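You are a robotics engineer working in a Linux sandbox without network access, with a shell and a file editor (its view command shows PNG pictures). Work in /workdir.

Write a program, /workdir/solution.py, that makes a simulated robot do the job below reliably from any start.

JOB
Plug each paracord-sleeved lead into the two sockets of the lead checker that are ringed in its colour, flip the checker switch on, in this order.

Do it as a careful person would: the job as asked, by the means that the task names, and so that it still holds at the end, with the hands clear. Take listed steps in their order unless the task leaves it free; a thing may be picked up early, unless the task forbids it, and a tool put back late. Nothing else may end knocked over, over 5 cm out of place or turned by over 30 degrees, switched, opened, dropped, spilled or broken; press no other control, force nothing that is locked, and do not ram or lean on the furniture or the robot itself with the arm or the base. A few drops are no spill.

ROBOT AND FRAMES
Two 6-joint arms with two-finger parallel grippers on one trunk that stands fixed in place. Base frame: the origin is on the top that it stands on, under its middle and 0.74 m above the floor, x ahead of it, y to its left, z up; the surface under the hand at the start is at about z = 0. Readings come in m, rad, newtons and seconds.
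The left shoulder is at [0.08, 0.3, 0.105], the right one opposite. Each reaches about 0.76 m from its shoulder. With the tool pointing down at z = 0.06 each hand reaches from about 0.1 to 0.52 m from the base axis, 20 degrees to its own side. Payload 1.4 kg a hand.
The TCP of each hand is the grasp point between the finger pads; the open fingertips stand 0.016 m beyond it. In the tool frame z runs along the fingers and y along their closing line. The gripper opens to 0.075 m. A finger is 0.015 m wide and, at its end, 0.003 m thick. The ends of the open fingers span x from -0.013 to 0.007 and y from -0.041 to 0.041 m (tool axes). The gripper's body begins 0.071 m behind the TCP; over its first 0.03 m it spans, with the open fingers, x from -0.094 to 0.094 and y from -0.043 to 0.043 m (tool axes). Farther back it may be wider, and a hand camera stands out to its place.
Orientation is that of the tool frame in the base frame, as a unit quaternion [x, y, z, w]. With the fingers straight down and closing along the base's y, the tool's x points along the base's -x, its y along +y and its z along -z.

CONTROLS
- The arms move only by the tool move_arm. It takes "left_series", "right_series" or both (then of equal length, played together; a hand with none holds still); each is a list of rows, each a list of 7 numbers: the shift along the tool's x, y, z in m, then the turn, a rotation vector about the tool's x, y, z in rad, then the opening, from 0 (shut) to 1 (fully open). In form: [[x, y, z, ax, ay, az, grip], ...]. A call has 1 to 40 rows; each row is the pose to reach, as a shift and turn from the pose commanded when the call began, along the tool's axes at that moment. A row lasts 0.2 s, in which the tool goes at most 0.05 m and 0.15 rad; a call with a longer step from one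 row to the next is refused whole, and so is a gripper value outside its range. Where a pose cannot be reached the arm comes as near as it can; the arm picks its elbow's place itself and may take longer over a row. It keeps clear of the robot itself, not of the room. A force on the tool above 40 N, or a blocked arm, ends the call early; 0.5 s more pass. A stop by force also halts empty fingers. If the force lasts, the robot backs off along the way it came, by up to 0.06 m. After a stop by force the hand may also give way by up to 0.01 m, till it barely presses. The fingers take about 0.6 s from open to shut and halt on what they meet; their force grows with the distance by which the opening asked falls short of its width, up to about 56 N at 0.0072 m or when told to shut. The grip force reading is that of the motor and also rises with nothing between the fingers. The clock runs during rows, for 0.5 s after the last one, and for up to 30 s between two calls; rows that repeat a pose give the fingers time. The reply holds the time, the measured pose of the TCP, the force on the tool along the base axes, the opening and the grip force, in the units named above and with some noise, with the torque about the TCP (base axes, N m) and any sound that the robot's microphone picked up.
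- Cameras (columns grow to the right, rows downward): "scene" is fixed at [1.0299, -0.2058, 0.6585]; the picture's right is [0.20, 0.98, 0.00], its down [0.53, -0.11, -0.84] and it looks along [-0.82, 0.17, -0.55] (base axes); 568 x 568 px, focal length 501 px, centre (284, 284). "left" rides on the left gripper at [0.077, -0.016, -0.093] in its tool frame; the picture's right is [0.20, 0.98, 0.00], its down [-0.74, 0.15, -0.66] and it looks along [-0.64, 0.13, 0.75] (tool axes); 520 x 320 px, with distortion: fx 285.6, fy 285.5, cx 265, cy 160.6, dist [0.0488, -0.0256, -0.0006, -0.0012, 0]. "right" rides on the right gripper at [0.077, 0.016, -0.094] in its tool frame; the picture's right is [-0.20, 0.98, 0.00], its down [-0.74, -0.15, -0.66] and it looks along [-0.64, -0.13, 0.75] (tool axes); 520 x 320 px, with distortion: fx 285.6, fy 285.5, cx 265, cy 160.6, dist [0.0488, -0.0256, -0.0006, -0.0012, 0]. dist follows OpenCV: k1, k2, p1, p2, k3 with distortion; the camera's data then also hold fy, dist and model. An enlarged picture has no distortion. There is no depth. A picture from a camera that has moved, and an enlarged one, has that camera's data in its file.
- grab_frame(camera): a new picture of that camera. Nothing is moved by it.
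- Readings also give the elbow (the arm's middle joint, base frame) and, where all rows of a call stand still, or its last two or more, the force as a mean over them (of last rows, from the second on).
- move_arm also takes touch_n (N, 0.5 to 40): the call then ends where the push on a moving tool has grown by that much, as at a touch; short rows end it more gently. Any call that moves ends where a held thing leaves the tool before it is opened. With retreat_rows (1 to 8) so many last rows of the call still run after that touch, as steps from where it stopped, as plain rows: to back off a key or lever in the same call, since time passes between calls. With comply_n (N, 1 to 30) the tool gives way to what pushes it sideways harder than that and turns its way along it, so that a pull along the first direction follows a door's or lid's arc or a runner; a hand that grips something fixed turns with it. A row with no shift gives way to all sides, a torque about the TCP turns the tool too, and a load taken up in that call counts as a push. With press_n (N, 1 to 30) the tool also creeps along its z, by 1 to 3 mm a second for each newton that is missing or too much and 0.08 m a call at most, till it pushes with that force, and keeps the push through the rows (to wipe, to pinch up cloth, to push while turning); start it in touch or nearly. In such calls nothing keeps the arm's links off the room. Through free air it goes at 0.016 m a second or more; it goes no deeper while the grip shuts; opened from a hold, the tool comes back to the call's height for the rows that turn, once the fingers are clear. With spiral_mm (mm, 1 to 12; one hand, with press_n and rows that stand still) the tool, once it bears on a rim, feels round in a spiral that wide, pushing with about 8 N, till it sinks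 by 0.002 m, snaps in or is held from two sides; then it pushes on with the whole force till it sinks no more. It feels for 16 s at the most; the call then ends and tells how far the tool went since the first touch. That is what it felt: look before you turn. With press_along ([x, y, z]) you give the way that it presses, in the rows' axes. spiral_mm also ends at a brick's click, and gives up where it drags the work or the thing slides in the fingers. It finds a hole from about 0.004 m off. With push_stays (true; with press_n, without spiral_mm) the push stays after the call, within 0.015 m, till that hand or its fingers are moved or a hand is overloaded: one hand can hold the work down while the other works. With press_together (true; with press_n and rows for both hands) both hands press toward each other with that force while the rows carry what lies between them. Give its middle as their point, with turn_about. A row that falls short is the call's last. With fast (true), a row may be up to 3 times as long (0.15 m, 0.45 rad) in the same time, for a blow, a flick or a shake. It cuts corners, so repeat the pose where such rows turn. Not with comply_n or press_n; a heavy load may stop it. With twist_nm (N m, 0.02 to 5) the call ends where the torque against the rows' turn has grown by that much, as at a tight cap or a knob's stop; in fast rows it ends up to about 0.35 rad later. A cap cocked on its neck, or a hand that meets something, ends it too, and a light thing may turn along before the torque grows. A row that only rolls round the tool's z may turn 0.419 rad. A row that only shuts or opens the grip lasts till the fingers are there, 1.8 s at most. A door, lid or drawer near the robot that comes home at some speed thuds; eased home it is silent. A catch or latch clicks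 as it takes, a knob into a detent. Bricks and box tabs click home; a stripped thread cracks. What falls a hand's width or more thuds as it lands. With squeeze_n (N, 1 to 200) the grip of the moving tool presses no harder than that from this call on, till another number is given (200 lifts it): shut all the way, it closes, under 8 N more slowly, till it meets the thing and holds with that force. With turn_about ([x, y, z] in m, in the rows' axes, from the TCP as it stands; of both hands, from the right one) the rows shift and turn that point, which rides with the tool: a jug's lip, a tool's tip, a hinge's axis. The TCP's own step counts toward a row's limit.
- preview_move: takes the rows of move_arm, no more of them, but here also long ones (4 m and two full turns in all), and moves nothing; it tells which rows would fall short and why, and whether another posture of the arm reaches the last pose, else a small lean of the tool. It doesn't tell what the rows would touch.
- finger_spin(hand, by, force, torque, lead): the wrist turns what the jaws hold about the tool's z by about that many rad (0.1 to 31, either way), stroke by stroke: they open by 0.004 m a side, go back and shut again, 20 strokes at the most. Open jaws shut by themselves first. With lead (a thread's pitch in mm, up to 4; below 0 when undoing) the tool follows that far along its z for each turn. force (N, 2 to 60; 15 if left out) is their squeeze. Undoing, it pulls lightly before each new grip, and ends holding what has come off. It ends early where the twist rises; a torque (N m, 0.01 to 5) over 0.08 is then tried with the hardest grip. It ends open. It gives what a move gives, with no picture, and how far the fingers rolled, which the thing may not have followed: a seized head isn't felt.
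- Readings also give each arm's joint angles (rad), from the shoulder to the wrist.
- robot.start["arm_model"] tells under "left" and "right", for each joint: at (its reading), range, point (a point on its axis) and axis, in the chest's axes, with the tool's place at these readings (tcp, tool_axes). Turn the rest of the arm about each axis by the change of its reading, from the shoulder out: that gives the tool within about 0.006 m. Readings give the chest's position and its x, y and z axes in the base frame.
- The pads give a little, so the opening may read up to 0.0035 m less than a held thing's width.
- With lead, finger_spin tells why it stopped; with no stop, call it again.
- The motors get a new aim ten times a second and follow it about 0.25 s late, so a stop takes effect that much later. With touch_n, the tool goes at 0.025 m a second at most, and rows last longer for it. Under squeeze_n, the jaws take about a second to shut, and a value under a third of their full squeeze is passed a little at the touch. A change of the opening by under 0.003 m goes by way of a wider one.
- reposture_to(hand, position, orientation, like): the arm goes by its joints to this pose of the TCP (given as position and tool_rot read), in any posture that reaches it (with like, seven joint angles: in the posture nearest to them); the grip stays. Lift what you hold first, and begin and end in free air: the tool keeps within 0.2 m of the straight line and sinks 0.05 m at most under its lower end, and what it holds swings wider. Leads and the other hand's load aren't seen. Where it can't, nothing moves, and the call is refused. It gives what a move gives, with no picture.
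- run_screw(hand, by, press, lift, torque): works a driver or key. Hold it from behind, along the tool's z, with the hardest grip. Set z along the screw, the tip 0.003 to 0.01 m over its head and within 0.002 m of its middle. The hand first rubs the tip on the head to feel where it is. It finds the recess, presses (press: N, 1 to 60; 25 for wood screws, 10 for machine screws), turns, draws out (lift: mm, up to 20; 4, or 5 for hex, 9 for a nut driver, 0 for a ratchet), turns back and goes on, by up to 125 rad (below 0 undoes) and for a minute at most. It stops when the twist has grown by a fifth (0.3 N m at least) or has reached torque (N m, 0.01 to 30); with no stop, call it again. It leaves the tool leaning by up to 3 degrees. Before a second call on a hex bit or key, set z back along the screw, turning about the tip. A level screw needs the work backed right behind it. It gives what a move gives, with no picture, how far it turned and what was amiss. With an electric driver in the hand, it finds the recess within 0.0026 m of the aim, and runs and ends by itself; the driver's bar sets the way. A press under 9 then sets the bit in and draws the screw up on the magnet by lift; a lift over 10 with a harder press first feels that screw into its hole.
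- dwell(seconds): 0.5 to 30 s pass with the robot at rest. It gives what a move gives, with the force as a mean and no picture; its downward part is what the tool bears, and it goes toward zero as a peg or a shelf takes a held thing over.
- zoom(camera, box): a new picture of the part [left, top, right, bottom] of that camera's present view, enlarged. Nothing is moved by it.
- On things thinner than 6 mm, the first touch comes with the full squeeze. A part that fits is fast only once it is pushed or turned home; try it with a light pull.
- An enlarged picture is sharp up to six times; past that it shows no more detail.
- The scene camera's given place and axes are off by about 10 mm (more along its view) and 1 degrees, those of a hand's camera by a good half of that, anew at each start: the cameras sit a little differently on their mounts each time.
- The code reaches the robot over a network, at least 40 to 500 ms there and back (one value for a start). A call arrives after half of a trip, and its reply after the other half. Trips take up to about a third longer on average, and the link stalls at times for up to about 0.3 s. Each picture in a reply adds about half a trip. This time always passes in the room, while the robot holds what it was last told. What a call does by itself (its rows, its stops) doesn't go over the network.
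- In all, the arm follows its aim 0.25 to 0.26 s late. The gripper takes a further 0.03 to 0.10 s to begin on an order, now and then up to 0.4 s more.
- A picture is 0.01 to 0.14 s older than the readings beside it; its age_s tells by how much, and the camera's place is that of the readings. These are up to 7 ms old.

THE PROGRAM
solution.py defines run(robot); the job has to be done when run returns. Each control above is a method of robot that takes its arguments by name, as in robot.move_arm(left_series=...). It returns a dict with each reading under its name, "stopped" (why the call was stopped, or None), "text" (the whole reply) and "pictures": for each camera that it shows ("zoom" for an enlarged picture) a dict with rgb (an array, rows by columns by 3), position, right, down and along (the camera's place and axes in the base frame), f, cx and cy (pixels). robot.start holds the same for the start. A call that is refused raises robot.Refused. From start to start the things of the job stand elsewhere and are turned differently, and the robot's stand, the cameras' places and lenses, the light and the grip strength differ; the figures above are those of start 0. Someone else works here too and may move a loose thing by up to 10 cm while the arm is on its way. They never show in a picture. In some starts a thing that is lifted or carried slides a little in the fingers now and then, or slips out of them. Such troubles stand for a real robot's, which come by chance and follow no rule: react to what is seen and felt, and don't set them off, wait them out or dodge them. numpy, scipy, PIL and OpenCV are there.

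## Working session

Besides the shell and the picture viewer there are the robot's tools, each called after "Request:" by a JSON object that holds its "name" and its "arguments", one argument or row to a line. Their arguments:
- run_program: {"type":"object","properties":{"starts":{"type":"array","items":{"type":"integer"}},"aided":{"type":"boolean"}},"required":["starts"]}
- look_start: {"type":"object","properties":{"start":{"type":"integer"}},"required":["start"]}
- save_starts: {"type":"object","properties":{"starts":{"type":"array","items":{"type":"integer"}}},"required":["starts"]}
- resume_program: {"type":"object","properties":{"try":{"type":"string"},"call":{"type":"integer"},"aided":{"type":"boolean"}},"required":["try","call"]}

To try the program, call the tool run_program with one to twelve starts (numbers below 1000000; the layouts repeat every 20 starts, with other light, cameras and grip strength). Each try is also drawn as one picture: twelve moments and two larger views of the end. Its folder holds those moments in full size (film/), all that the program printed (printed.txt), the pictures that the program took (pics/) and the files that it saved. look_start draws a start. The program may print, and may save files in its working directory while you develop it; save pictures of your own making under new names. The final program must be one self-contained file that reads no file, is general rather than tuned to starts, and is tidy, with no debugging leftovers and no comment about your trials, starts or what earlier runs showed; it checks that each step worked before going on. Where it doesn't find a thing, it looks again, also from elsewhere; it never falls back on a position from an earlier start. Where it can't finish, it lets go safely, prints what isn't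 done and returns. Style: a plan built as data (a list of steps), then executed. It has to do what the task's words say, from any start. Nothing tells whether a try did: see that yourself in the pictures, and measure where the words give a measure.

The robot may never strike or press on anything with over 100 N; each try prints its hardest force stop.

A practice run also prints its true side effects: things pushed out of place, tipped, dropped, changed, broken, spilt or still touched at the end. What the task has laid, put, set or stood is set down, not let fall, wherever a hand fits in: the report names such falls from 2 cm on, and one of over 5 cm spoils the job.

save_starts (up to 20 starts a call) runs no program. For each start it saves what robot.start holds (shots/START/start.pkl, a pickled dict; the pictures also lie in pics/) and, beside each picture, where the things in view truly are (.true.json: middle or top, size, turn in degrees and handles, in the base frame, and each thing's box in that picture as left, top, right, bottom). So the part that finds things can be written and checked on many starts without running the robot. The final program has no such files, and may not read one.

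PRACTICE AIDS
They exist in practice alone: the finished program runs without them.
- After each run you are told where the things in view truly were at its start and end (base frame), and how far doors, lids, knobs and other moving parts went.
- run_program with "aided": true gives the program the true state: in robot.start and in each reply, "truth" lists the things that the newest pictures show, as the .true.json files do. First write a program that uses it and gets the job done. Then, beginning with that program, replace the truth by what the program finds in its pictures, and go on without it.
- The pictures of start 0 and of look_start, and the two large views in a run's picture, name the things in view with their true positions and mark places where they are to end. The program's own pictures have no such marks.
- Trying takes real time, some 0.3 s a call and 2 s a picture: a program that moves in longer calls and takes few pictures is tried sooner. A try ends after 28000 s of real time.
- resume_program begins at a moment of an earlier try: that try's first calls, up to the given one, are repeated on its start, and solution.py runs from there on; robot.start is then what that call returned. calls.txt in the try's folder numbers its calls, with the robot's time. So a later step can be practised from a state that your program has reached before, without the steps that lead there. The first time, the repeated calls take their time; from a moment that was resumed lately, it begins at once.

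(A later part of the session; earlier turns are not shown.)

```bash
cd /workdir && cat src/b_vision.py
```

```text
# ---------------------------------------------------------------- pictures

# Paint: middle hue and half its span in degrees, least saturation.
PAINTS = {"red": (358, 20, 0.42), "yellow": (52, 18, 0.45), "green": (119, 21, 0.37),
          "teal": (184, 13, 0.48), "purple": (262, 30, 0.30), "blue": (212, 16, 0.24)}
COLOURS = [name for name in PAINTS if name != "blue"]
MAT_TINT = np.array([0.82, 1.0, 0.91])


class Lens:
    """A pinhole camera at a pose (axes: right, down, along)."""

    def __init__(self, pose, f, centre, size):
        self.pose, self.f = pose, f
        self.centre, self.size = np.array(centre, float), np.array(size)

    @staticmethod
    def of(picture):
        axes = np.array([picture["right"], picture["down"], picture["along"]]).T
        pose = Pose(Rotation.from_matrix(axes).as_matrix(), picture["position"])
        centre = (picture["cx"] - 0.5, picture["cy"] - 0.5)
        return Lens(pose, picture["f"], centre, picture["rgb"].shape[1::-1])

    def at(self, pose):
        return Lens(pose, self.f, self.centre, self.size)

    def depth(self, points):
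        return (np.asarray(points) - self.pose.p) @ self.pose.R[:, 2]

    def project(self, points):
        local = (np.asarray(points) - self.pose.p) @ self.pose.R
        return self.centre + self.f * local[..., :2] / np.maximum(local[..., 2:], 1e-3)

    def rays(self, pixels):
        flat = (np.asarray(pixels, float) - self.centre) / self.f
        return np.concatenate([flat, np.ones_like(flat[..., :1])], axis=-1) @ self.pose.R.T

    def on_level(self, pixels, z):
        rays = self.rays(pixels)
        return self.pose.p + rays * (z - self.pose.p[2]) / np.minimum(rays[..., 2:], -1e-3)

    def shows(self, points, border=0):
        pixels = self.project(points)
        return np.all((pixels >= border) & (pixels <= self.size - 1 - border), axis=-1)


class View(Lens):
    """A white-balanced picture together with its camera."""

    def __init__(self, picture, gain):
        lens = Lens.of(picture)
        super().__init__(lens.pose, lens.f, lens.centre, lens.size)
        self.stated = lens.pose
        rgb = np.asarray(picture["rgb"], np.float32) * np.float32(gain / 255)
        self.rgb = cv2.GaussianBlur(rgb, (0, 0), 0.8)
        self.hue, self.saturation, self.value = cv2.split(cv2.cvtColor(self.rgb, cv2.COLOR_RGB2HSV))
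        self.tint = self.rgb - 0.75 * self.rgb.mean(axis=2, keepdims=True)
        self.masks = {}

    def mask(self, paint):
        if paint not in self.masks:
            hue, span, least = PAINTS[paint]
            near = np.abs((self.hue - hue + 180) % 360 - 180) < span
            vivid = (self.saturation > least) & (self.saturation * self.value > 0.06)
            self.masks[paint] = (near & vivid).astype(np.float32)
        return self.masks[paint]

    def leads(self):
        return np.max([self.mask(colour) for colour in COLOURS], axis=0)


def white_balance(picture):
    """Channel gains that give the bench mat its usual tint."""
    rgb = cv2.blur(np.asarray(picture["rgb"], np.float32) / 255, (5, 5))
    hue, saturation, value = cv2.split(cv2.cvtColor(rgb, cv2.COLOR_RGB2HSV))
    mat = (np.abs(hue - 135) < 50) & (np.abs(saturation - 0.22) < 0.115) & (value > 0.3)
    if mat.mean() < 0.03:
        return np.ones(3)
    return np.clip(MAT_TINT / np.median(rgb[mat] / rgb[mat][:, 1:2], axis=0), 0.85, 1.18)


def sample(image, pixels):
    """Bilinear values of an image at an array of pixels; zero outside it."""
    pixels = np.asarray(pixels, np.float32)
    grid = np.clip(pixels.reshape(-1, pixels.shape[-2], 2), -9, 9999)
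    values = cv2.remap(image, grid, None, cv2.INTER_LINEAR)
    return values.reshape(pixels.shape[:-1] + image.shape[2:])


def find_edges(view, paint, pixels, normals, reach):
    """Searches along each outward normal for the place where the paint ends.

    Returns the edge pixels and which of them were found.
    """
    steps = np.arange(-int(reach) - 4, int(reach) + 5)
    lines = pixels[:, None] + steps[:, None] * normals[:, None]
    sideways = (normals[:, ::-1] * [1, -1])[:, None]
    drop = ndimage.correlate1d(sample(view.mask(paint), lines), [.25, .5, .25, 0, -.25, -.5, -.25], axis=1)
    ends = (drop > 0.6) & (drop >= ndimage.maximum_filter1d(drop, 5, axis=1)) & (np.abs(steps) <= reach)
    nearest = np.argmin(np.where(ends, np.abs(steps), 1e3), axis=1)
    one, middle, other = (sample(view.tint, lines + k * sideways) for k in (-1, 0, 1))
    across = np.linalg.norm(np.gradient((one + middle + other) / 3, axis=1), axis=2)
    along = np.linalg.norm(other - one, axis=2) / 2
    index, rows = np.arange(len(steps)), np.arange(len(pixels))
    peak = np.argmax(across * (np.abs(index - nearest[:, None]) <= 3), axis=1).clip(1, len(steps) - 2)
    before, at, after = (across[rows, peak + k] for k in (-1, 0, 1))
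    offset = steps[peak] + np.clip(0.5 * (after - before) / np.maximum(2 * at - before - after, 1e-6), -1, 1)
    edges = pixels + offset[:, None] * normals
    inside = np.all((edges > 4) & (edges < view.size - 5), axis=1)
    crisp = (at >= before) & (at >= after) & (at > 0.008) & (along[rows, peak] < 0.55 * at)
    return edges, ends.any(axis=1) & inside & crisp


def soften(errors):
    """Residuals that grow only slowly beyond one, so that outliers count little."""
    return np.sign(errors) * np.sqrt(np.log1p(errors ** 2))


# ---------------------------------------------------------------- the checker
# World frame: the foot of the middle of the checker's front plate, x out of it, z up.

SOCKET_Y = np.array([side * (0.032 + 0.036 * k) for side in (-1, 1) for k in range(5)[::side]])
SOCKET_Z = 0.034
SOCKETS = np.array([[0, y, SOCKET_Z] for y in SOCKET_Y])
RING_RADII = (0.0145, 0.0075)
PLATE_TOP = np.array([-0.0012, 0, 0.068])
CASE_LOW, CASE_HIGH = np.array([-0.11, -0.2, 0]), np.array([0, 0.2, 0.07])
SCREWS = np.array([[x, y, 0.0707] for x in (-0.0102, -0.0998) for y in (-0.190, 0.190)])
SCREW_RADIUS = 0.003
KNOB, KNOB_HALF = np.array([-0.025, 0.022, 0.079]), np.array([0.007, 0.007, 0.009])      # at OFF
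KNOB_TRAVEL = 0.018         # along y, to ON


def behind_checker(eye, points):
    """Which points the checker's case hides from the eye."""
    rays = points - eye + 1e-12
    ends = np.array([(CASE_LOW - eye) / rays, (CASE_HIGH - eye) / rays])
    return ends.min(axis=0).max(axis=-1) < np.minimum(ends.max(axis=0).min(axis=-1), 1)


def find_rings(view):
    """Colour and middle pixel of every coloured ring with a hole."""
    rings = []
    for colour in COLOURS:
        outlines, tree = cv2.findContours(view.mask(colour).astype(np.uint8), cv2.RETR_CCOMP, cv2.CHAIN_APPROX_NONE)
        for i, hole in enumerate(outlines):
            if tree[0, i, 3] < 0 or len(outlines[tree[0, i, 3]]) < 20:
                continue
            outer = outlines[tree[0, i, 3]]
            middle, axes, _ = cv2.fitEllipse(outer)
            area = cv2.contourArea(outer)
            centred = np.linalg.norm(hole[:, 0].mean(axis=0) - middle) < 0.12 * max(axes)
            oval = abs(area - math.pi / 4 * axes[0] * axes[1]) < 0.08 * area
            if centred and oval and 0.06 * area < cv2.contourArea(hole) < 0.55 * area:
                rings.append((colour, np.array(middle)))
    return rings


def checker_outlines(colours):
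    """Painted outlines of the checker: paint, points, tangents, ways out of the paint."""
    turns = np.linspace(0, 2 * math.pi, 24, endpoint=False)[:, None]
    radial, tangent = np.cos(turns) * EY + np.sin(turns) * EZ, np.cos(turns) * EZ - np.sin(turns) * EY
    outlines = [(colour, socket + radius * radial, tangent, way * radial)
                for socket, colour in zip(SOCKETS, colours) for radius, way in zip(RING_RADII, (1, -1))]
    radial, tangent = np.roll(radial[::2], -1, axis=1), np.roll(tangent[::2], -1, axis=1)
    outlines += [("blue", screw + SCREW_RADIUS * radial, tangent, -radial) for screw in SCREWS]
    rim = np.linspace(-0.185, 0.185, 75)[:, None] * EY + PLATE_TOP
    return outlines + [("blue", rim, np.tile(EY, (len(rim), 1)), np.tile(EX - EZ, (len(rim), 1)))]


def image_normals(lens, points, tangents, outward):
    pixels = lens.project(points)
    normals = unit((lens.project(points + 1e-4 * tangents) - pixels)[:, ::-1] * [1, -1] + 1e-12)
    way = np.sum(normals * (lens.project(points + 1e-4 * outward) - pixels), axis=1, keepdims=True)
    return pixels, np.where(way < 0, -normals, normals)


class Marks:
    """Known world points, each with the image edge on which it was seen."""

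    def __init__(self, points, pixels, normals):
        self.points, self.pixels, self.normals = points, pixels, normals

    def errors(self, lens):
        return np.sum((lens.project(self.points) - self.pixels) * self.normals, axis=1)


def checker_marks(view, colours, reach):
    parts = []
    for paint, points, tangents, outward in checker_outlines(colours):
        pixels, normals = image_normals(view, points, tangents, outward)
        edges, found = find_edges(view, paint, pixels, normals, reach)
        parts.append((points[found], edges[found], normals[found]))
    return Marks(*(np.concatenate(part) for part in zip(*parts)))


def register(view, colours, doubt):
    """Corrects the view's pose by the checker in it; doubt is (m, rad) of that pose.

    Returns the marks that agree with the new pose, or None if too few do.
    """
    guess, spread = view.pose, np.repeat(doubt, 3)

    def adjust(errors, start):
        def cost(x):
            return np.concatenate([soften(errors(view.at(guess.nudged(x * spread)))), x])
        x = least_squares(cost, start, method="lm", max_nfev=120).x
        view.pose = guess.nudged(x * spread)
        return x

    x = np.zeros(6)
    slack = 3 * view.f * (doubt[1] + doubt[0] / np.linalg.norm(SOCKETS - guess.p, axis=1))
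    pairs, expected = [], view.project(SOCKETS)
    for colour, pixel in find_rings(view):
        gaps = np.linalg.norm(expected - pixel, axis=1) / slack + 9 * (np.array(colours) != colour)
        if gaps.min() < 1:
            pairs.append((SOCKETS[gaps.argmin()], pixel))
    if pairs:
        points, pixels = map(np.array, zip(*pairs))
        for scale in (10, 1):
            x = adjust(lambda lens: (lens.project(points) - pixels).ravel() / scale, x)
    for reach, scale in ((8 if pairs else 20, 3), (4, 1), (2, 0.5)):
        marks = checker_marks(view, colours, reach)
        if len(marks.points) < 30:
            view.pose = guess
            return None
        x = adjust(lambda lens: marks.errors(lens) / scale, x)
    good = np.abs(marks.errors(view)) < 1.2
    if good.mean() < 0.6 or np.abs(x).max() > 5:
        view.pose = guess
        return None
    return Marks(marks.points[good], marks.pixels[good], marks.normals[good])


# ---------------------------------------------------------------- plugs

BARREL_HALF = 0.015
BOOT_LENGTH = 0.010
FILLET = 0.001
SHADED_RIM = 0.00006        # by which a barrel looks thinner than it is
LARGE, SMALL, CORD = (0.0075, 0.030), (0.006, 0.014), (0.006, 0.0)      # barrel radius, pin length


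class Plug:
    """A jack plug: the middle of its barrel and the way that its pin points."""

    def __init__(self, colour, kind, centre, axis, score=0.0):
        self.colour, self.kind, self.score = colour, kind, score
        self.radius, self.pin = kind
        self.centre, self.axis = np.array(centre, float), unit(axis)

    @property
    def yaw(self):
        return math.atan2(self.axis[1], self.axis[0])

    @property
    def tip(self):
        return self.centre + (BARREL_HALF + self.pin) * self.axis

    @property
    def tail(self):
        return self.centre - (BARREL_HALF + BOOT_LENGTH) * self.axis

    def placed(self, centre, axis):
        return Plug(self.colour, self.kind, centre, axis, self.score)

    def moved(self, pose):
        return self.placed(pose(self.centre), pose.R @ self.axis)

    def nudged(self, five):
        """Shifted by three lengths, then swung sideways and upward by two angles."""
        side = unit(np.array([-self.axis[1], self.axis[0], 1e-9]))
        up = unit(EZ - self.axis[2] * self.axis + 1e-9)
        return self.placed(self.centre + five[:3], self.axis + five[3] * side + five[4] * up)

    def outline(self, eye):
        """Points on the barrel's silhouette, with the surface normals there."""
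        sight = eye - self.centre
        ahead = sight @ self.axis
        near = sight - ahead * self.axis
        distance = np.linalg.norm(near)
        near /= distance
        side = np.cross(self.axis, near)
        core, half = self.radius - FILLET - SHADED_RIM, BARREL_HALF - FILLET
        graze = math.acos(min(self.radius / distance, 0.9))
        lengthwise = np.linspace(-0.92, 0.92, 20)[:, None] * half * self.axis
        points, normals = [], []
        for way in (-1, 1):
            normal = math.cos(graze) * near + way * math.sin(graze) * side
            points.append(self.centre + lengthwise + core * normal)
            normals.append(np.tile(normal, (len(lengthwise), 1)))
            turns = np.linspace(-1.25, 1.25, 18)[:, None] + math.pi * (way * ahead > half)
            radial = np.cos(turns) * near + np.sin(turns) * side
            rim = self.centre + way * half * self.axis + core * radial
            normal = unit(np.cross(np.cos(turns) * side - np.sin(turns) * near, rim - eye))
            points.append(rim)
            normals.append(normal * np.sign(normal @ self.axis * way)[:, None])
        normals = np.concatenate(normals)
        return np.concatenate(points) + FILLET * normals, normals


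def barrel_edges(view, plug, reach, shown):
    """Finds the barrel's edges; returns a function giving a plug's errors against them, and how many were sought."""
    points, outward = plug.outline(view.pose.p)
    pixels, normals = image_normals(view, points, np.cross(outward, unit(points - view.pose.p)), outward)
    edges, found = find_edges(view, plug.colour, pixels, normals, reach)
    wanted = shown(points) if shown else np.ones(len(points), bool)

    def errors(trial):
        seen = view.project(trial.outline(view.pose.p)[0])
        return np.sum((seen - edges) * normals, axis=1)[found & wanted]
    return errors, wanted.sum()


def fit_plug(view, guess, doubt, reaches=(0.004, 0.002, 0.001), shown=None):
    """Fits a plug to its outline; doubt holds the five spreads of the guess.

    Its score is the share of the barrel's outline that agrees.
    """
    x, plug = np.zeros(5), guess
    for reach in reaches:
        pixels = np.clip(reach * view.f / max(view.depth(plug.centre), 0.03), 2, 60)
        errors, count = barrel_edges(view, plug, pixels, shown)
        scale = max(0.5, 0.15 * pixels)
        x = least_squares(lambda x: np.concatenate([soften(errors(guess.nudged(x * doubt)) / scale), x]),
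                          x, method="lm", max_nfev=60).x
        plug = guess.nudged(x * doubt)
        plug.score = np.sum(np.abs(errors(plug)) < 2 * scale) / max(count, 1)
    return plug


def solid_mask(view, colour, width):
    """The colour's mask, filled where a highlight or another cord lies on it."""
    def closed(share):
        size = int(share * width) * 2 + 1
        disc = cv2.getStructuringElement(cv2.MORPH_ELLIPSE, (size, size))
        return cv2.morphologyEx(view.mask(colour), cv2.MORPH_CLOSE, disc)
    others = cv2.dilate(sum(view.mask(other) for other in COLOURS if other != colour), np.ones((5, 5)))
    return np.maximum(closed(0.12), closed(0.45) * (others > 0))


def likeness(view, mask, radius, centres, axes):
    """How well plugs at these places explain the picture: barrel, bare rim, dark boot, cord."""
    sight = unit(centres - view.pose.p)
    side = np.cross(axes, sight)
    sine = np.linalg.norm(side, axis=-1, keepdims=True)
    side, cap = side / sine, radius * np.sqrt(1.0001 - sine ** 2) / sine

    def mean(image, lengths, widths, beyond=0):
        spots = [centres + (length + beyond * cap) * axes + width * radius * side
                 for length in lengths for width in widths]
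        return sample(image, view.project(np.stack(spots, axis=1))).mean(axis=1)

    lengths = np.linspace(-0.9, 0.9, 7) * BARREL_HALF
    end = BARREL_HALF + 0.003
    rim = (2 * mean(mask, lengths, (-1.4, 1.4)) + mean(mask, [end], (-.7, 0, .7), 1)
           + mean(mask, [-end], (-.75, .75), -1)) / 4
    shape = mean(mask, lengths, (-0.7, 0, 0.7)) - rim
    cord = end + BOOT_LENGTH + np.array([0, 0.003, 0.006, 0.009])
    boot = BARREL_HALF + np.array([0.005, 0.007, 0.0085])
    light = mean(view.value, lengths, (-0.5, 0, 0.5)) + 1e-3
    dark = (mean(view.value, boot, [0]) - mean(view.value, -boot, [0])) / light
    return shape, mean(mask, -cord, (-.15, .15)) - mean(mask, cord, (-.15, .15)) + np.clip(1.5 * dark, -1, 1)


def find_plugs(view, colour, kind, wanted):
    """The plugs of a colour that lie on the table at places for which wanted(places) holds."""
    radius = level = kind[0]
    rows, columns = np.nonzero(view.mask(colour))
    if len(rows) < 20:
        return []
    scale = view.f / view.depth(view.on_level(np.stack([columns, rows], axis=1), level))
    mask = solid_mask(view, colour, np.clip(2 * radius * np.median(scale), 0, 80))
    depth = cv2.distanceTransform(mask.astype(np.uint8), cv2.DIST_L2, 5)
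    rows, columns = np.nonzero(depth > 1.9)
    spots = view.on_level(np.stack([columns, rows], axis=1), level)
    thick = depth[rows, columns] * view.depth(spots) / view.f / radius
    keep = (thick > 0.68) & (thick < 2.5) & wanted(spots) & ~behind_checker(view.pose.p, spots)
    spots, thick = spots[keep], thick[keep]
    shifts = np.array([[x, y, 0] for x in np.arange(-4, 5) * 0.003 for y in np.arange(-4, 5) * 0.003])
    ways = np.array([heading(angle) for angle in np.linspace(0, 2 * math.pi, 36, endpoint=False)])
    shifts, ways = np.repeat(shifts, len(ways), axis=0), np.tile(ways, (len(shifts), 1))
    plugs = []
    for _ in range(12):
        if not len(spots):
            break
        near = np.linalg.norm(spots - spots[thick.argmax()], axis=1) < 0.014
        centres = spots[near].mean(axis=0) + shifts
        shape, way = likeness(view, mask, radius, centres, ways)
        best = np.argmax(shape + 0.12 * way)
        if shape[best] > 0.5:
            guess = Plug(colour, kind, centres[best], ways[best])
            plug = fit_plug(view, guess, [0.004, 0.004, 0.0002, 0.2, 0.02], (0.003, 0.0015))
            shape, way = likeness(view, mask, radius, plug.centre[None], plug.axis[None])
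            plug.axis = plug.axis * (1 if way[0] > 0 else -1)
            plug.score = (plug.score + shape[0] + min(abs(way[0]), 1)) / 3
            near |= segment_gaps(spots, plug.centre - 0.014 * plug.axis, plug.centre + 0.014 * plug.axis) < radius
            plugs.append(plug)
        spots, thick = spots[~near], thick[~near]
    return distinct([plug for plug in plugs if plug.score > 0.5])


def settled_plug(view, guess):
    """A lying plug seen from close by: flat on the table, unless it plainly rests on something."""
    flat = fit_plug(view, guess.placed([*guess.centre[:2], guess.radius], heading(guess.yaw)),
                    [0.003, 0.003, 0.00002, 0.1, 0.001])
    free = fit_plug(view, flat, [0.004, 0.004, 0.004, 0.1, 0.15])
    return free if free.centre[2] > guess.radius + 0.0015 or abs(free.axis[2]) > 0.06 else flat


def distinct(plugs):
    kept = []
    for plug in sorted(plugs, key=lambda plug: -plug.score):
        if all(segment_gaps(plug.centre, other.tail, other.tip) > 1.3 * plug.radius for other in kept):
            kept.append(plug)
    return kept


def find_cord(view, colour):
    """Straight, free stretches of a lead's cord, each as a stand-in plug; the freest first."""
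    depth = cv2.distanceTransform(view.mask(colour).astype(np.uint8), cv2.DIST_L2, 5)
    ridge = np.argwhere((depth > 1.3) & (depth >= cv2.dilate(depth, np.ones((3, 3)))))[:, ::-1]
    if len(ridge) < 10:
        return []
    spots = view.on_level(ridge[::len(ridge) // 200 + 1], CORD[0])
    ways = heading(np.linspace(0, math.pi, 24, endpoint=False))

    def mean(image, widths):
        along, across = grid(np.linspace(-0.014, 0.014, 9), widths)
        steps = along[:, None] * ways[:, None] + across[:, None] * np.cross(EZ, ways)[:, None]
        return sample(image, view.project(spots[:, None, None] + steps)).mean(axis=-1)

    scores = mean(view.mask(colour), [-0.001, 0.001]) - 3 * mean(view.leads, np.outer([-1, 1], [0.006, 0.01, 0.014, 0.018]))
    cords = [Plug(colour, CORD, spot, ways[score.argmax()], score.max()) for spot, score in zip(spots, scores)]
    return distinct([cord for cord in cords if cord.score > 0.6 and view.shows(cord.centre, 25)])


def plug_in_socket(view, socket, colour, kind):
    """How like a plug (barrel, dark boot, cord) the socket's axis looks, and how far that plug stands out."""
    radius, pin = kind
    gaps = np.arange(-0.004, pin, 0.0005)
    rears = SOCKETS[socket] + scaled(gaps + 2 * BARREL_HALF, EX)
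    side = unit(np.cross(EX, view.pose.p - SOCKETS[socket]))

    def mean(image, first, last, widths=(0,)):
        along, across = grid(np.linspace(first, last, 5), widths)
        return sample(image, view.project(rears[:, None] + scaled(along, EX) + scaled(across * radius, side))).mean(axis=1)

    mask = view.mask(colour)
    scores = (mean(mask, -0.027, -0.012, (-0.6, 0, 0.6)) + 1 - mean(view.leads, 0.003, 0.007) + mean(mask, 0.008, 0.011)) / 3
    return scores.max(), gaps[scores > scores.max() - 0.02].mean()


def find_knob(view):
    """The middle of the switch's white knob, or None."""
    spots = KNOB + 0.006 * EZ + scaled(np.arange(-0.04, 0.06, 0.0005), EY)
    pixels = view.project(spots)
    white = sample(view.value * (1 - view.saturation) * (1 - view.mask("blue")), pixels)
    runs, count = ndimage.label(white > max(0.5 * white.max(), 0.2))
    found = [spots[runs == run + 1] for run in range(count) if 20 < np.sum(runs == run + 1) < 46]
    return found[0].mean(axis=0) - 0.006 * EZ if len(found) == 1 else None
```

```bash
cd /workdir && cat src/y_dev.py src/z_exp4.py mk.sh lg.py dev.py pv.py; ls runs; ls runs/011*
```

```text
# ---- development harness
import pickle as _pickle, time as _time, traceback as _tb, os as _os
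np.set_printoptions(precision=2,suppress=True,linewidth=200)
_LOG=None
def log(*a):
    if _LOG is None: print(*a)
    else: print(*a,file=_LOG,flush=True)
class Rec:
    def __init__(s,robot):
        s.r=robot;s.start=robot.start;s.Refused=robot.Refused;s.n=0;s.f=open('calls.pkl','wb');s.truth=robot.start.get('truth');s.clock=0
        _pickle.dump(dict(robot.start),s.f)
    def __getattr__(s,name):
        def call(**kw):
            s.n+=1
            try: r=getattr(s.r,name)(**kw)
            except s.r.Refused as e:
                _pickle.dump((name,kw,str(e)),s.f);log(s.n,'REFUSED',e);raise
            d=dict(r);d['pictures']={k:{a:b for a,b in p.items() if a!='rgb'} for k,p in r['pictures'].items()}
            _pickle.dump((name,kw,d),s.f);s.f.flush();s.last=r
            if r['pictures']: s.truth=r.get('truth')
            s.clock=r.get('clock',s.clock)
            if name!='zoom':
                x={k:v for k,v in r.items() if v is not None and not k.startswith(('left_','right_','chest','text','clock','truth','pictures')) and 'joints allow' not in k and 'so far' not in k}
                if x: log(f'  [{s.n}]',x)
            return r
        return call
def harness(main):
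    def run(robot):
        global _LOG,REC
        _LOG=open('log.txt','w');REC=Rec(robot);t=_time.time()
        try: main(REC)
        except Exception: log(_tb.format_exc());print('CRASH')
        log('real',_time.time()-t,'cpu',_time.process_time())
    return run
def save(b,name,**extra):
    d={k:v for k,v in b.__dict__.items() if k not in('robot','arms','tiles','tried')}
    arms=[{k:v for k,v in a.__dict__.items() if k not in('robot','kin')} for a in b.arms]
    def plain(o):
        if isinstance(o,(Pose,Lens,Plug)): return ('__obj__',type(o).__name__,plain(o.__dict__))
        if isinstance(o,dict): return {k:plain(v) for k,v in o.items()}
        if isinstance(o,(list,tuple)): return type(o)(plain(v) for v in o)
        return o
    _pickle.dump(plain((d,arms,extra,b.first_start if hasattr(b,'first_start') else dict(REC.start))),open(f'state_{name}.pkl','wb'));log('SAVED',name,'at call',REC.n)
def load(robot,path):
    def build(o):
        if isinstance(o,tuple) and len(o)==3 and isinstance(o[0],str) and o[0]=='__obj__':
            x=object.__new__(globals()[o[1]]);x.__dict__.update(build(o[2]))
            if o[1]=='Plug': x=Plug(x.colour,LARGE if x.radius>0.007 else SMALL,x.centre,x.axis)
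            return x
        if isinstance(o,dict): return {k:build(v) for k,v in o.items()}
        if isinstance(o,(list,tuple)): return type(o)(build(v) for v in o)
        return o
    d,arms,extra,first=build(_pickle.load(open(path,'rb')))
    now=robot.start;robot.start=first;b=Job(robot);b.__dict__.update(d);b.first_start=first
    for a,x in zip(b.arms,arms): a.__dict__.update(x)
    b.kinds={c:LARGE if k[0]>0.007 else SMALL for c,k in b.kinds.items()}
    return b,extra

def _fmt(o):
    if isinstance(o,Plug): return f'<{o.colour} c{(o.centre*1000).round(1)} yaw {np.degrees(o.yaw):.1f} up {np.degrees(np.arcsin(o.axis[2])):.1f} s{o.score:.2f}>'
    if isinstance(o,Arm): return o.side[0].upper()
    if isinstance(o,View): return 'view'
    if isinstance(o,Pose): return f'P{(o.p*1000).round(1)}'
    if isinstance(o,(list,tuple)): return '('+', '.join(_fmt(x) for x in o)+')'
    if isinstance(o,np.ndarray): return str((o*1000).round(1))
    if isinstance(o,(float,np.floating)): return '%.3g'%o
    if isinstance(o,Job): return ''
    if callable(o): return 'f'
    return str(o)
def trace(names):
    for name in names.split():
        owner=next((c for c in (Job,Arm) if hasattr(c,name)),None)
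        if owner is None and name not in globals(): continue
        def wrapit(f,name=name,owner=owner):
            def g(*a,**k):
                n=REC.n;b=a[1:] if owner is Job else a
                try: r=f(*a,**k)
                except Setback as e: log(f'{n}-{REC.n} {name}{_fmt(b)} SETBACK {e}');raise
                x=''
                if name in('check_hold',): x=f' {_fmt(b[0].held)} w {b[0].width*1000:.1f}'
                if name=='survey': x=f' occ {sorted(a[0].occupied-a[0].seated)} seated {len(a[0].seated)} knob {a[0].knob[1]*1000:.1f}'
                log(f'{n}-{REC.n} t{REC.clock:.0f} {name}{_fmt(b)} -> {_fmt(r)}{x}');return r
            return g
        if owner: setattr(owner,name,wrapit(getattr(owner,name)))
        else: globals()[name]=wrapit(globals()[name])

_run=run
def main(robot):
    trace("choose spot_plug approach pick check_hold put_down feel seat insert deliver next_lead survey let_go find_loose choose_drag drag press_home push_switch learn_arm find_checker free_hands anchor")
    stock=Job.take_stock
    def take_stock(b):
        stock(b)
        if all(a.corners is not None for a in b.arms): save(b,'cal' if not _os.path.exists('state_cal.pkl') else REC.n)
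    Job.take_stock=take_stock
    _run(robot)
run=harness(main)
#!/bin/bash
cd /workdir; cat src/[a-w]_*.py > solution.py
if [ -n "$1" ]; then cat src/y_dev.py src/z_$1.py >> solution.py; fi
python3 -c "import ast;ast.parse(open('solution.py').read())"; date
import sys,re,glob
# lg.py run [lo hi] : compact log; without range only a summary and the troubles
def sh(s):
    s=re.sub(r'\[\s+','[',s);s=re.sub(r'\s+',' ',s);s=s.replace(' ]',']').replace('. ',' ').replace('.]',']').replace('-> None ','').replace(' yaw ',' y').replace(' up ',' u');return s
for f in sorted(glob.glob(f'/workdir/runs/{sys.argv[1]}/log.txt')):
    full=len(sys.argv)>3;lo,hi=(int(sys.argv[2]),int(sys.argv[3])) if full else (0,1e9)
    out=[f.split('/')[-2]+':'];n=0;feels=[];last=None
    for l in open(f):
        m=re.match(r'(\d+)-(\d+) (t\d+ )?(\w+)(.*)',l)
        if m: n=int(m[2])
        if not lo<=n<=hi: continue
        if not m:
            if l.startswith('real'): out.append(' real %.0f'%float(l.split()[1]))
            elif "{'heard': 'snap'}" not in l and 'SAVED' not in l and "{'stops so" not in l: out.append(' {'+sh(l)[:150]+'}')
            continue
        name,rest=m[4],m[5];res=rest.split('->')[-1]
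        if name=='feel':
            if not feels or n-feels[-1][0]>1: feels.append((n,res))
            else: feels[-1]=(n,feels[-1][1])
            continue
        if 'SETBACK' in rest:
            t=rest.split('SETBACK')[1][:70]
            if last!=(n,t): out.append(f' !{n} {name}:'+t.replace(' the ',' ')+';')
            last=(n,t)
            if name=='insert': feels=[]
            continue
        if name=='insert': out.append(f' x{len(feels)}');feels=[]
        elif not full:
            if name=='choose':
                k=re.search(r'\((.), <(\w).*(\d)\)',res);out.append(' |'+(''.join(k.groups()) if k else 'none'))
            elif name in('put_down','drag','press_home','push_switch','anchor'): out.append(f' {n}:{name}')
        elif name=='choose': out.append(f'\n{n} {m[3]}'+sh(res))
        elif name=='check_hold': out.append(f' |{n} h'+sh(re.sub(r'<\w+ c','',res.replace('None',''))))
        elif name in('spot_plug',): out.append(f' |{n} see'+sh(re.sub(r'<\w+ c','',res)).replace(', view',''))
        elif name in('approach',): out.append(' g'+sh(res.split('>,')[-1]))
        elif name not in('find_loose','pick','seat','deliver','let_go','free_hands','next_lead'): out.append(f' |{n} {name}'+sh(rest)[:150])
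    print(''.join(out))
import pickle,sys,time,json,glob
_s=''.join(open(f).read() for f in sorted(glob.glob('/workdir/src/[a-w]_*.py')));open('/workdir/all.py','w').write(_s);exec(compile(_s,'/workdir/all.py','exec'))
from tile import tile
np.set_printoptions(precision=4,suppress=True,linewidth=170)
def mkview(p,gain=np.ones(3)):
    p=dict(p)
    if p['rgb'].ndim<3:p['rgb']=cv2.imdecode(p['rgb'],1)
    v=View(p,gain);v.raw=np.ascontiguousarray(p['rgb'][...,::-1]);return v
def dots(im,px,col,r=0):
    for u in np.atleast_2d(px):
        if np.abs(u).max()<1e4: cv2.circle(im,(int(round(u[0])),int(round(u[1]))),r,col,-1)
ORDER='yellow teal red purple green purple yellow green red teal'.split()
KIND=dict(yellow=LARGE,red=LARGE,purple=LARGE,teal=SMALL,green=SMALL)
def true_plugs(T):
    o=[]
    for t in T:
        if t['name'].endswith(' plug'):
            c=t['name'].split()[0];k=KIND[c];a=heading(np.radians(t['yaw']+90))
            o.append(Plug(c,k,np.array(t['centre'])-a*(k[1]-0.010)/2,a))
    return o
class Replay:
    """Plays a recorded try back to the program."""
    class Refused(Exception): pass
    def __init__(s,d):
        d=glob.glob(f'/workdir/runs/{d}')[0];f=open(d+'/calls.pkl','rb');s.start=pickle.load(f);s.calls=[];s.n=0;s.dir=d;s.clock=0;s.truth=s.start.get('truth')
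        try:
            while True:s.calls.append(pickle.load(f))
        except EOFError: pass
        files=iter(sorted(glob.glob(d+'/pics/*_zoom.png'),key=lambda p:int(p.split('/')[-1].split('_')[0])))
        s.files={i+1:next(files,None) for i,c in enumerate(s.calls) if c[0]=='zoom' and not isinstance(c[2],str)}
    def pic(s,n): return dict(s.calls[n-1][2]['pictures']['zoom'],rgb=cv2.imread(s.files[n])[...,::-1])
    def __getattr__(s,name):
        def call(**kw):
            n,k,r=s.calls[s.n];s.n+=1
            assert n==name,(s.n,n,name)
            if isinstance(r,str): raise s.Refused(r)
            if n=='zoom': r=dict(r,pictures={'zoom':s.pic(s.n)});s.truth=r.get('truth')
            s.last=r;s.clock=r.get('clock',s.clock)
            return r
        return call
def bgr(v): return np.ascontiguousarray((np.clip(v.rgb,0,1)*255).astype(np.uint8)[...,::-1])
class Fake:
    Refused=KeyError
    def __init__(s,n): s.start=pickle.load(open(f'/workdir/shots/{n}/start.pkl','rb'))
def fake_bench(n):
    b=Job(Fake(n));T=json.load(open(glob.glob(f'/workdir/shots/{n}/pics/*scene.true.json')[0]))
    T=T if isinstance(T,list) else T['things']
    sw=[t for t in T if 'switch' in t['name']][0]['centre'];org=np.array([sw[0]+.0253,sw[1]-.02,0])
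    b.colours=ORDER;b.kinds=KIND
    for a in b.arms:
        a.origin=Pose(np.eye(3),-org);a.errors=ERROR_TERMS[:,0].copy()
        def send(angles,a=a,**k):
            a.q=angles[-1];a.reading=a.kin.forward(a.q);a.sent=angles
        a.send=send;a.glide(a.leaned(a.pose.shifted((0.2 - a.pose.p[2]) * EZ)), b.rest_pose(a))
    return b,[p.moved(b.arms[0].origin) for p in true_plugs(T)]
def jac(kin,q):
    L=kin.links(q);p=kin.forward(q).p
    ax=np.array([l.R@a for l,a in zip(L,kin.axes)]);pt=np.array([l(x) for l,x in zip(L,kin.points)])
    return np.hstack([np.cross(ax,p-pt),ax]).T
def moves(run,side,lo,hi):
    r=Replay(run);st=r.start if 'arm_model' in r.start else Fake(0).start
    class R: start=st
    a=Arm(R,side)
    for i,(n,k,rep) in enumerate(r.calls,1):
        if isinstance(rep,str) or f'{side}_position' not in rep: continue
        before=a.reading;q0=a.q;a.read(rep)
        if lo<=i<=hi:
            row=np.array(k.get(f'{side}_series',[[0]*7])[-1],float)
            cmd=before@Pose(rot(row[3:6]),row[:3]);w=np.r_[rep.get(f'{side}_mean force',rep[f'{side}_ft_force']),rep[f'{side}_ft_torque']]
            yield dict(i=i,name=n,opts={x:y for x,y in k.items() if 'series' not in x},q0=q0,q=a.q,qc=a.kin.solve(cmd),lag=cmd.p-a.reading.p,moved=a.reading.p-before.p,w=w,tau=jac(a.kin,a.q).T@w,rep=rep,kin=a.kin)
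exec(open('/workdir/src/y_dev.py').read())
np.set_printoptions(precision=2,suppress=True,linewidth=200)
def seek(r,b,n):
    """set the replay just before call n"""
    for nm,k,rep in r.calls[:n-1]:
        for a in b.arms:
            if f'{a.side}_series' in k and not isinstance(rep,str): a.read(rep);a.aim=a.q
    r.n=n-1
def draw(v,p,col=(0,0,255),im=None):
    im=bgr(v) if im is None else im
    dots(im,v.project(p.outline(v.pose.p)[0]),col);dots(im,v.project(p.tip),col,1);return im
def show(tag,p): print(tag,'c',p.centre*1000,'ax',p.axis*1000,'tip',p.tip*1000,'score %.2f'%p.score)
def chain(run):
    """joint readings and commanded aims of every move"""
    r=Replay(run);b,_=load(r,r.dir+'/state_cal.pkl');arms=[Arm(r,s) for s in SIDES];out=[]
    for a,c in zip(arms,b.arms): a.errors=c.errors;a.origin=c.origin;a.cmd=a.kin.forward(a.q)
    for i,(n,k,rep) in enumerate(r.calls,1):
        for a in arms:
            if f'{a.side}_series' in k and not isinstance(rep,str):
                row=np.array(k[f'{a.side}_series'][-1],float);a.cmd=a.cmd@Pose(rot(row[3:6]),row[:3]);a.read(rep)
                if rep['stopped']: a.cmd=a.kin.forward(a.q)
                a.aim=a.kin.solve(a.cmd)
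                import copy;x=copy.copy(a);x.i=i;x.rep=rep;out.append(x)
    return out
def parse_plugs(s):
    o=[]
    for c,v,y,u,sc in re.findall(r'<(\w+) c\[([^\]]*)\] yaw (\S+) up (\S+) s(\S+?)>',s):
        y,u=np.radians([float(y),float(u)]);p=Plug(c,KIND[c],np.array(v.split(),float)/1000,heading(y)*np.cos(u)+np.sin(u)*EZ);p.score=float(sc);o.append(p)
    return o
def holds(run):
    r=Replay(run);b,_=load(r,r.dir+'/state_cal.pkl');first=True
    for l in open(r.dir+'/log.txt'):
        if ' approach(' in l: first=True
        m=re.match(r'\d+-(\d+) t\d+ check_hold\((.)\).* w (\S+)',l)
        if m:
            a=b.arms['LR'.index(m[2])];v=View(r.pic(int(m[1])),a.gain);v.pose=a.camera
            yield int(m[1]),a,v,parse_plugs(l)[-1],float(m[3])/1000,first;first=False
def scene_view(r,b,n):
    v=View(r.pic(n),b.gain);v.pose=b.scene.pose;return v
fmt=_fmt
import sys;from dev import *
# pv.py run cols scale calls...
r=Replay(sys.argv[1]);ns=[]
for a in sys.argv[4:]:
    if '-' in a: lo,hi=map(int,a.split('-'));ns+=[n for n in range(lo,hi+1) if n in r.files]
    else: ns.append(int(a))
tile([r.files[n] for n in ns],int(sys.argv[2]),'v/a.jpg',float(sys.argv[3]),ns)
002_start0
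003_start0
003_start2
003_start3
003_start5
004_start13
005_start0
005_start2
006_start0
006_start2
007_start0
007_start2
008_start0
009_start0
010_start0
010_start2
010_start3
011_start1
011_start2
011_start3
011_start4
011_start5
011_start6
011_start7
011_start8
runs/011_start1:
calls.pkl
calls.txt
film
film.png
log.txt
pics
printed.txt
solution.py
state_116.pkl
state_157.pkl
state_192.pkl
state_233.pkl
state_270.pkl
state_314.pkl
state_360.pkl
state_405.pkl
state_440.pkl
state_504.pkl
state_549.pkl
state_558.pkl
state_cal.pkl

runs/011_start2:
calls.pkl
calls.txt
film
film.png
log.txt
pics
printed.txt
solution.py
state_115.pkl
state_153.pkl
state_187.pkl
state_225.pkl
state_267.pkl
state_323.pkl
state_366.pkl
state_406.pkl
state_410.pkl
state_432.pkl
state_442.pkl
state_452.pkl
state_469.pkl
state_504.pkl
state_527.pkl
state_590.pkl
state_659.pkl
state_cal.pkl

runs/011_start3:
calls.pkl
calls.txt
film
film.png
log.txt
pics
printed.txt
solution.py
state_108.pkl
state_149.pkl
state_189.pkl
state_235.pkl
state_272.pkl
state_315.pkl
state_355.pkl
state_405.pkl
state_439.pkl
state_496.pkl
state_505.pkl
state_cal.pkl

runs/011_start4:
calls.pkl
calls.txt
film
film.png
log.txt
pics
printed.txt
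solution.py
state_114.pkl
state_154.pkl
state_190.pkl
state_230.pkl
state_273.pkl
state_323.pkl
state_368.pkl
state_413.pkl
state_448.pkl
state_496.pkl
state_505.pkl
state_cal.pkl

runs/011_start5:
calls.pkl
calls.txt
film
film.png
log.txt
pics
printed.txt
solution.py
state_115.pkl
state_125.pkl
state_165.pkl
state_205.pkl
state_242.pkl
state_288.pkl
state_333.pkl
state_377.pkl
state_424.pkl
state_461.pkl
state_510.pkl
state_519.pkl
state_cal.pkl

runs/011_start6:
calls.pkl
calls.txt
film
film.png
log.txt
pics
printed.txt
solution.py
state_1016.pkl
state_108.pkl
state_1081.pkl
state_1147.pkl
state_1159.pkl
state_1171.pkl
state_1183.pkl
state_1248.pkl
state_1264.pkl
state_1325.pkl
state_1334.pkl
state_148.pkl
state_184.pkl
state_229.pkl
state_267.pkl
state_311.pkl
state_357.pkl
state_413.pkl
state_450.pkl
state_514.pkl
state_586.pkl
state_662.pkl
state_726.pkl
state_792.pkl
state_861.pkl
state_926.pkl
state_938.pkl
state_950.pkl
state_cal.pkl

runs/011_start7:
calls.pkl
calls.txt
film
film.png
log.txt
pics
printed.txt
solution.py
state_119.pkl
state_159.pkl
state_194.pkl
state_234.pkl
state_276.pkl
state_325.pkl
state_367.pkl
state_431.pkl
state_479.pkl
state_515.pkl
state_544.pkl
state_597.pkl
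state_606.pkl
state_cal.pkl

runs/011_start8:
calls.pkl
calls.txt
film
film.png
log.txt
pics
printed.txt
solution.py
state_115.pkl
state_155.pkl
state_199.pkl
state_253.pkl
state_289.pkl
state_333.pkl
state_373.pkl
state_414.pkl
state_462.pkl
state_499.pkl
state_545.pkl
state_554.pkl
state_cal.pkl
```

```bash
cd /workdir && python3 lg.py '011*'; echo; python3 lg.py '011_start2' 360 900
```

```text
011_start1: |Rp5 x1 |Rp3 x1 |Rg4 x1 |Rg7 x2 |Ly6 x1 |Ly0 x1 |Rr2 x1 |Rr8 x1 |Lt9 x1 |Lt1 !484 insert: teal plug did not find its socket; 499:put_down |Lt1 x3 { [552] {'heard': 'click'} } 553:push_switch real 840
011_start2: |Rp5 x1 |Lp3 x1 |Rg4 x1 |Rg7 x1 |Ly6 x1 |Ly0 !309 insert: yellow plug did not find its socket; 318:put_down |Ry0 x4 |Lt1 x1 |none !406 choose_drag: neither a teal plug nor its cord lies where a hand can take it; |none 422:drag { [423] {'stopped': 'stopped in row 11 (right hand): the force on the tool passed its limit at 62 N (the readings are from after the stop); the command} !423 survey: right arm stopped early (stopped in row 11 (right hand): forc; 425:anchor |none !427 drag: teal cord is not to be seen where it was; |Rt9 !437 spot_plug: teal plug is not to be seen where it was; |Rt9 !447 spot_plug: teal plug is not to be seen where it was; |none 464:drag |Rt9 !481 deliver: teal plug needs another grip; 499:put_down |Rt9 !512 deliver: teal plug needs another grip; 522:put_down |Rt9 !567 insert: teal plug did not find its socket; 585:put_down |Rt9 !638 insert: teal plug did not find its socket; 654:put_down |Lt9 !664 pick: left fingers came down on something; !664 survey: left hand has no clear way; real 1172
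011_start3: |Rp5 x1 |Rp3 x1 |Ly6 x1 |Ly0 x1 |Rg4 x1 |Rg7 x1 |Rr2 x1 |Rr8 x3 |Lt9 x1 |Lt1 x8 { [499] {'heard': 'click'} } 500:push_switch real 765
011_start4: |Lp5 x1 |Rp3 x1 |Rg4 x1 |Rg7 x1 |Ly6 x1 |Ly0 x1 |Rr2 x1 |Rr8 x1 |Lt9 x1 |Lt1 x2 { [499] {'heard': 'click'} } 500:push_switch real 686
011_start5: |Rp3 x1 |Rp5 !120 spot_plug: purple plug is not to be seen where it was; |Lp5 x1 |Rg4 x1 |Rg7 x1 |Ly6 x1 |Ly0 x1 |Rr2 x1 |Rr8 x1 |Lt9 x1 |Lt1 x2 { [513] {'heard': 'click'} } 514:push_switch real 699
011_start6: |Rp5 x1 |Rp3 x1 |Rg4 x1 |Rg7 x4 |Ly6 x1 |Ly0 x1 |Rr2 x3 |Rr8 x8 |Lt9 x1 |Lt1 !494 insert: teal plug did not find its socket; 509:put_down |Lt1 !564 insert: teal plug did not find its socket; 581:put_down |Lt1 !642 insert: teal plug did not find its socket; 657:put_down |Lt1 !706 insert: teal plug did not find its socket; 721:put_down |Lt1 !770 insert: teal plug did not find its socket; 787:put_down |Lt1 !841 insert: teal plug did not find its socket; 856:put_down |Lt1 !905 insert: teal plug did not find its socket; 921:put_down |Lt1 !933 pick: left fingers came down on something; |none !943 drag: fingers did not close on teal cord alone; |Lt1 !996 insert: teal plug did not find its socket; 1011:put_down |Lt1 !1060 insert: teal plug did not find its socket; 1076:put_down |Lt1 !1125 insert: teal plug did not find its socket; 1142:put_down |Lt1 !1154 pick: left fingers came down on something; |Lt1 !1166 pick: left fingers came down on something; |none !1176 drag: fingers did not close on teal cord alone; |Lt1 !1228 insert: teal plug did not find its socket; 1243:put_down |Lt1 !1259 pick: left fingers came down on something; |Rt1 x4 { [1328] {'heard': 'click'} } 1329:push_switch real 2723
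011_start7: |Rp5 x1 |Rp3 x1 |Rg4 x1 |Rg7 x1 |Ly6 x2 |Ly0 x2 |Rr2 x1 |Rr8 !409 insert: red plug did not find its socket; 426:put_down |Rr8 x2 |Lt9 x1 |none 539:drag |Lt1 x5 { [600] {'heard': 'click'} } 601:push_switch real 990
011_start8: |Rp5 x1 |Rp3 x1 |Rg4 x3 |Rg7 !241 insert: green plug did not find its socket; 248:put_down |Lg7 x1 |Rr2 x3 |Rr8 x1 |Ly6 x1 |Ly0 x1 |Lt9 x1 |Lt1 x1 { [548] {'heard': 'click'} } 549:push_switch real 915

011_start2: x0 |366 survey() occ [] seated 6 knob 22.3
366 t542  (L, <teal c[191 158.1 6] y92.3 u-0.5 s0.89>, (0, 0, 0, 0.008), 1) |368 see ([191.3 159.2 6] y92.6 u0.0 s0.87>) |370 see ([191.2 160 6] y92.5 u0.0 s0.89>) g (0, 0, 0, 0.002)) |374 h [3.2 0.1 13] y0.1 u-2.0 s0.88> w 10.9 |385 h [3.1 0.1 13.1] y0.1 u-2.6 s0.68> w 10.9 x1 |406 survey() occ [] seated 7 knob 22.3
406 t591  None !406 choose_drag: neither a teal plug nor its cord lies where a hand can take it; |410 survey() occ [] seated 7 knob 22.3
410 t591  None |410 choose_drag(teal, (<teal c[2.5 -127.8 6] y109.1 u-0.1 s0.61>)) -> (R, <teal c[118.2 -84 6] y172.5 u0.0 s0.62>, [26 -147.7 0]) |422 drag(R, <teal c[118.2 -84 6] y172.5 u0.0 s0.62>, [26 -147.7 0]) -> None { [423] {'stopped': 'stopped in row 11 (right hand): the force on the tool passed its limit at 62 N (the readings are from after the stop); the command} !423 survey: right arm stopped early (stopped in row 11 (right hand): forc; |425 anchor(R) -> None
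425 t617  None |425 choose_drag(teal, (<teal c[2.5 -127.8 6] y109.1 u-0.1 s0.61>)) -> (R, <teal c[118.2 -84 6] y172.5 u0.0 s0.62>, [26 -147.7 0]) !427 drag: teal cord is not to be seen where it was; |432 survey() occ [] seated 7 knob 22.3
432 t625  (R, <teal c[230 -149.4 6] y37.9 u2.2 s0.97>, (3.14, 0, -0.279, 0.002), 9) |434 see ([230.5 -148.9 6] y39.9 u0.0 s0.66>) !437 spot_plug: teal plug is not to be seen where it was; |442 survey() occ [] seated 7 knob 22.3
442 t635  (R, <teal c[230 -149.4 6] y38.0 u2.1 s0.97>, (3.14, 0, -0.279, 0.002), 9) |444 see ([230.3 -149.1 6] y39.8 u0.0 s0.63>) !447 spot_plug: teal plug is not to be seen where it was; |452 survey() occ [] seated 7 knob 22.3
452 t646  None |452 choose_drag(teal, (<teal c[230 -149.4 6] y38.0 u2.2 s0.97>)) -> (R, <teal c[152.6 -209.2 6] y-142.5 u-0.0 s1.00>, [-75 -129.9 -0]) |464 drag(R, <teal c[152.6 -209.2 6] y-142.5 u-0.0 s1.00>, [-75 -129.9 -0]) -> None |469 survey() occ [] seated 7 knob 22.3
469 t668  (R, <teal c[104.5 -346.2 6] y-41.3 u-0.9 s0.94>, (3.14, 0, 0, 0.002), 9) |471 see ([105.4 -346.3 6] y-41.1 u-0.0 s0.76>) |473 see ([109.4 -349.8 7.7] y-40.7 u0.5 s0.36>) |475 see ([105.5 -347.4 6] y-40.9 u-0.0 s0.78>) |477 see ([105.9 -347.1 6] y-40.8 u-0.0 s0.61>) g (3.14, 0, 0, 0.002)) |481 h [-2.6 -0.4 12.1] y180.0 u0.8 s0.32> w 10.7 !481 deliver: teal plug needs another grip; |499 put_down(R) -> None |504 survey() occ [] seated 7 knob 22.3
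504 t709  (R, <teal c[157.1 -207.2 6] y77.6 u-3.1 s0.99>, (0, -0.0698, 0.14, 0.002), 9) |506 see ([157.6 -206.7 6] y71.8 u0.0 s0.91>) |508 see ([157.1 -207.1 7.6] y71.3 u-2.4 s0.57>) g (3.14, 0, 0, 0.002)) |512 h [-1.8 0.1 12.1] y-180.0 u2.7 s0.47> w 10.6 !512 deliver: teal plug needs another grip; |522 put_down(R) -> None |527 survey() occ [] seated 7 knob 22.3
527 t746  (R, <teal c[148.1 -168.6 6] y85.3 u2.5 s0.95>, (0, 0, 0, 0.008), 9) |529 see ([149.3 -170 5.8] y94.2 u-3.8 s0.92>) |531 see ([149.4 -169.6 6.3] y94.2 u-3.7 s0.92>) g (0, 0, -0.0698, 0.002)) |535 h [1.3 -0.3 12.8] y0.0 u-0.6 s0.83> w 10.5 |546 h [1.3 -0.3 12.7] y0.0 u-0.5 s0.71> w 10.5 !567 insert: teal plug did not find its socket; |585 put_down(R) -> None |590 survey() occ [] seated 7 knob 22.3
590 t842  (R, <teal c[80.1 -321.3 6] y-140.0 u0.1 s0.71>, (0, 0, 0, 0.002), 9) |592 see ([88.1 -317.8 6] y-151.7 u0.0 s0.76>) |594 see ([86.5 -319.8 6.8] y-150.3 u-21.8 s0.97>) |596 see ([86.4 -319.8 8.3] y-151.3 u-13.8 s0.83>) |598 see ([85.5 -320.1 8.8] y-151.6 u-11.8 s0.82>) g (0, 0, -0.209, 0.002)) |602 h [-0.7 -0.5 11] y0.0 u-0.2 s0.58> w 10.9 |617 h [-0.8 -0.4 10.9] y0.0 u1.0 s0.70> w 10.8 !638 insert: teal plug did not find its socket; |654 put_down(R) -> None |659 survey() occ [] seated 7 knob 22.3
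659 t943  (L, <teal c[63 -173.6 6] y-157.6 u-0.0 s0.72>, (0, -0.0698, -0.0698, 0.002), 9) |661 see ([66.3 -173 9.1] y-163.7 u-6.2 s0.59>) |663 see ([67.2 -172 8.2] y-163.4 u-5.1 s0.63>) g (0, -0.14, 0, 0.002)) !664 pick: left fingers came down on something; !664 survey: left hand has no clear way; real 1172
```

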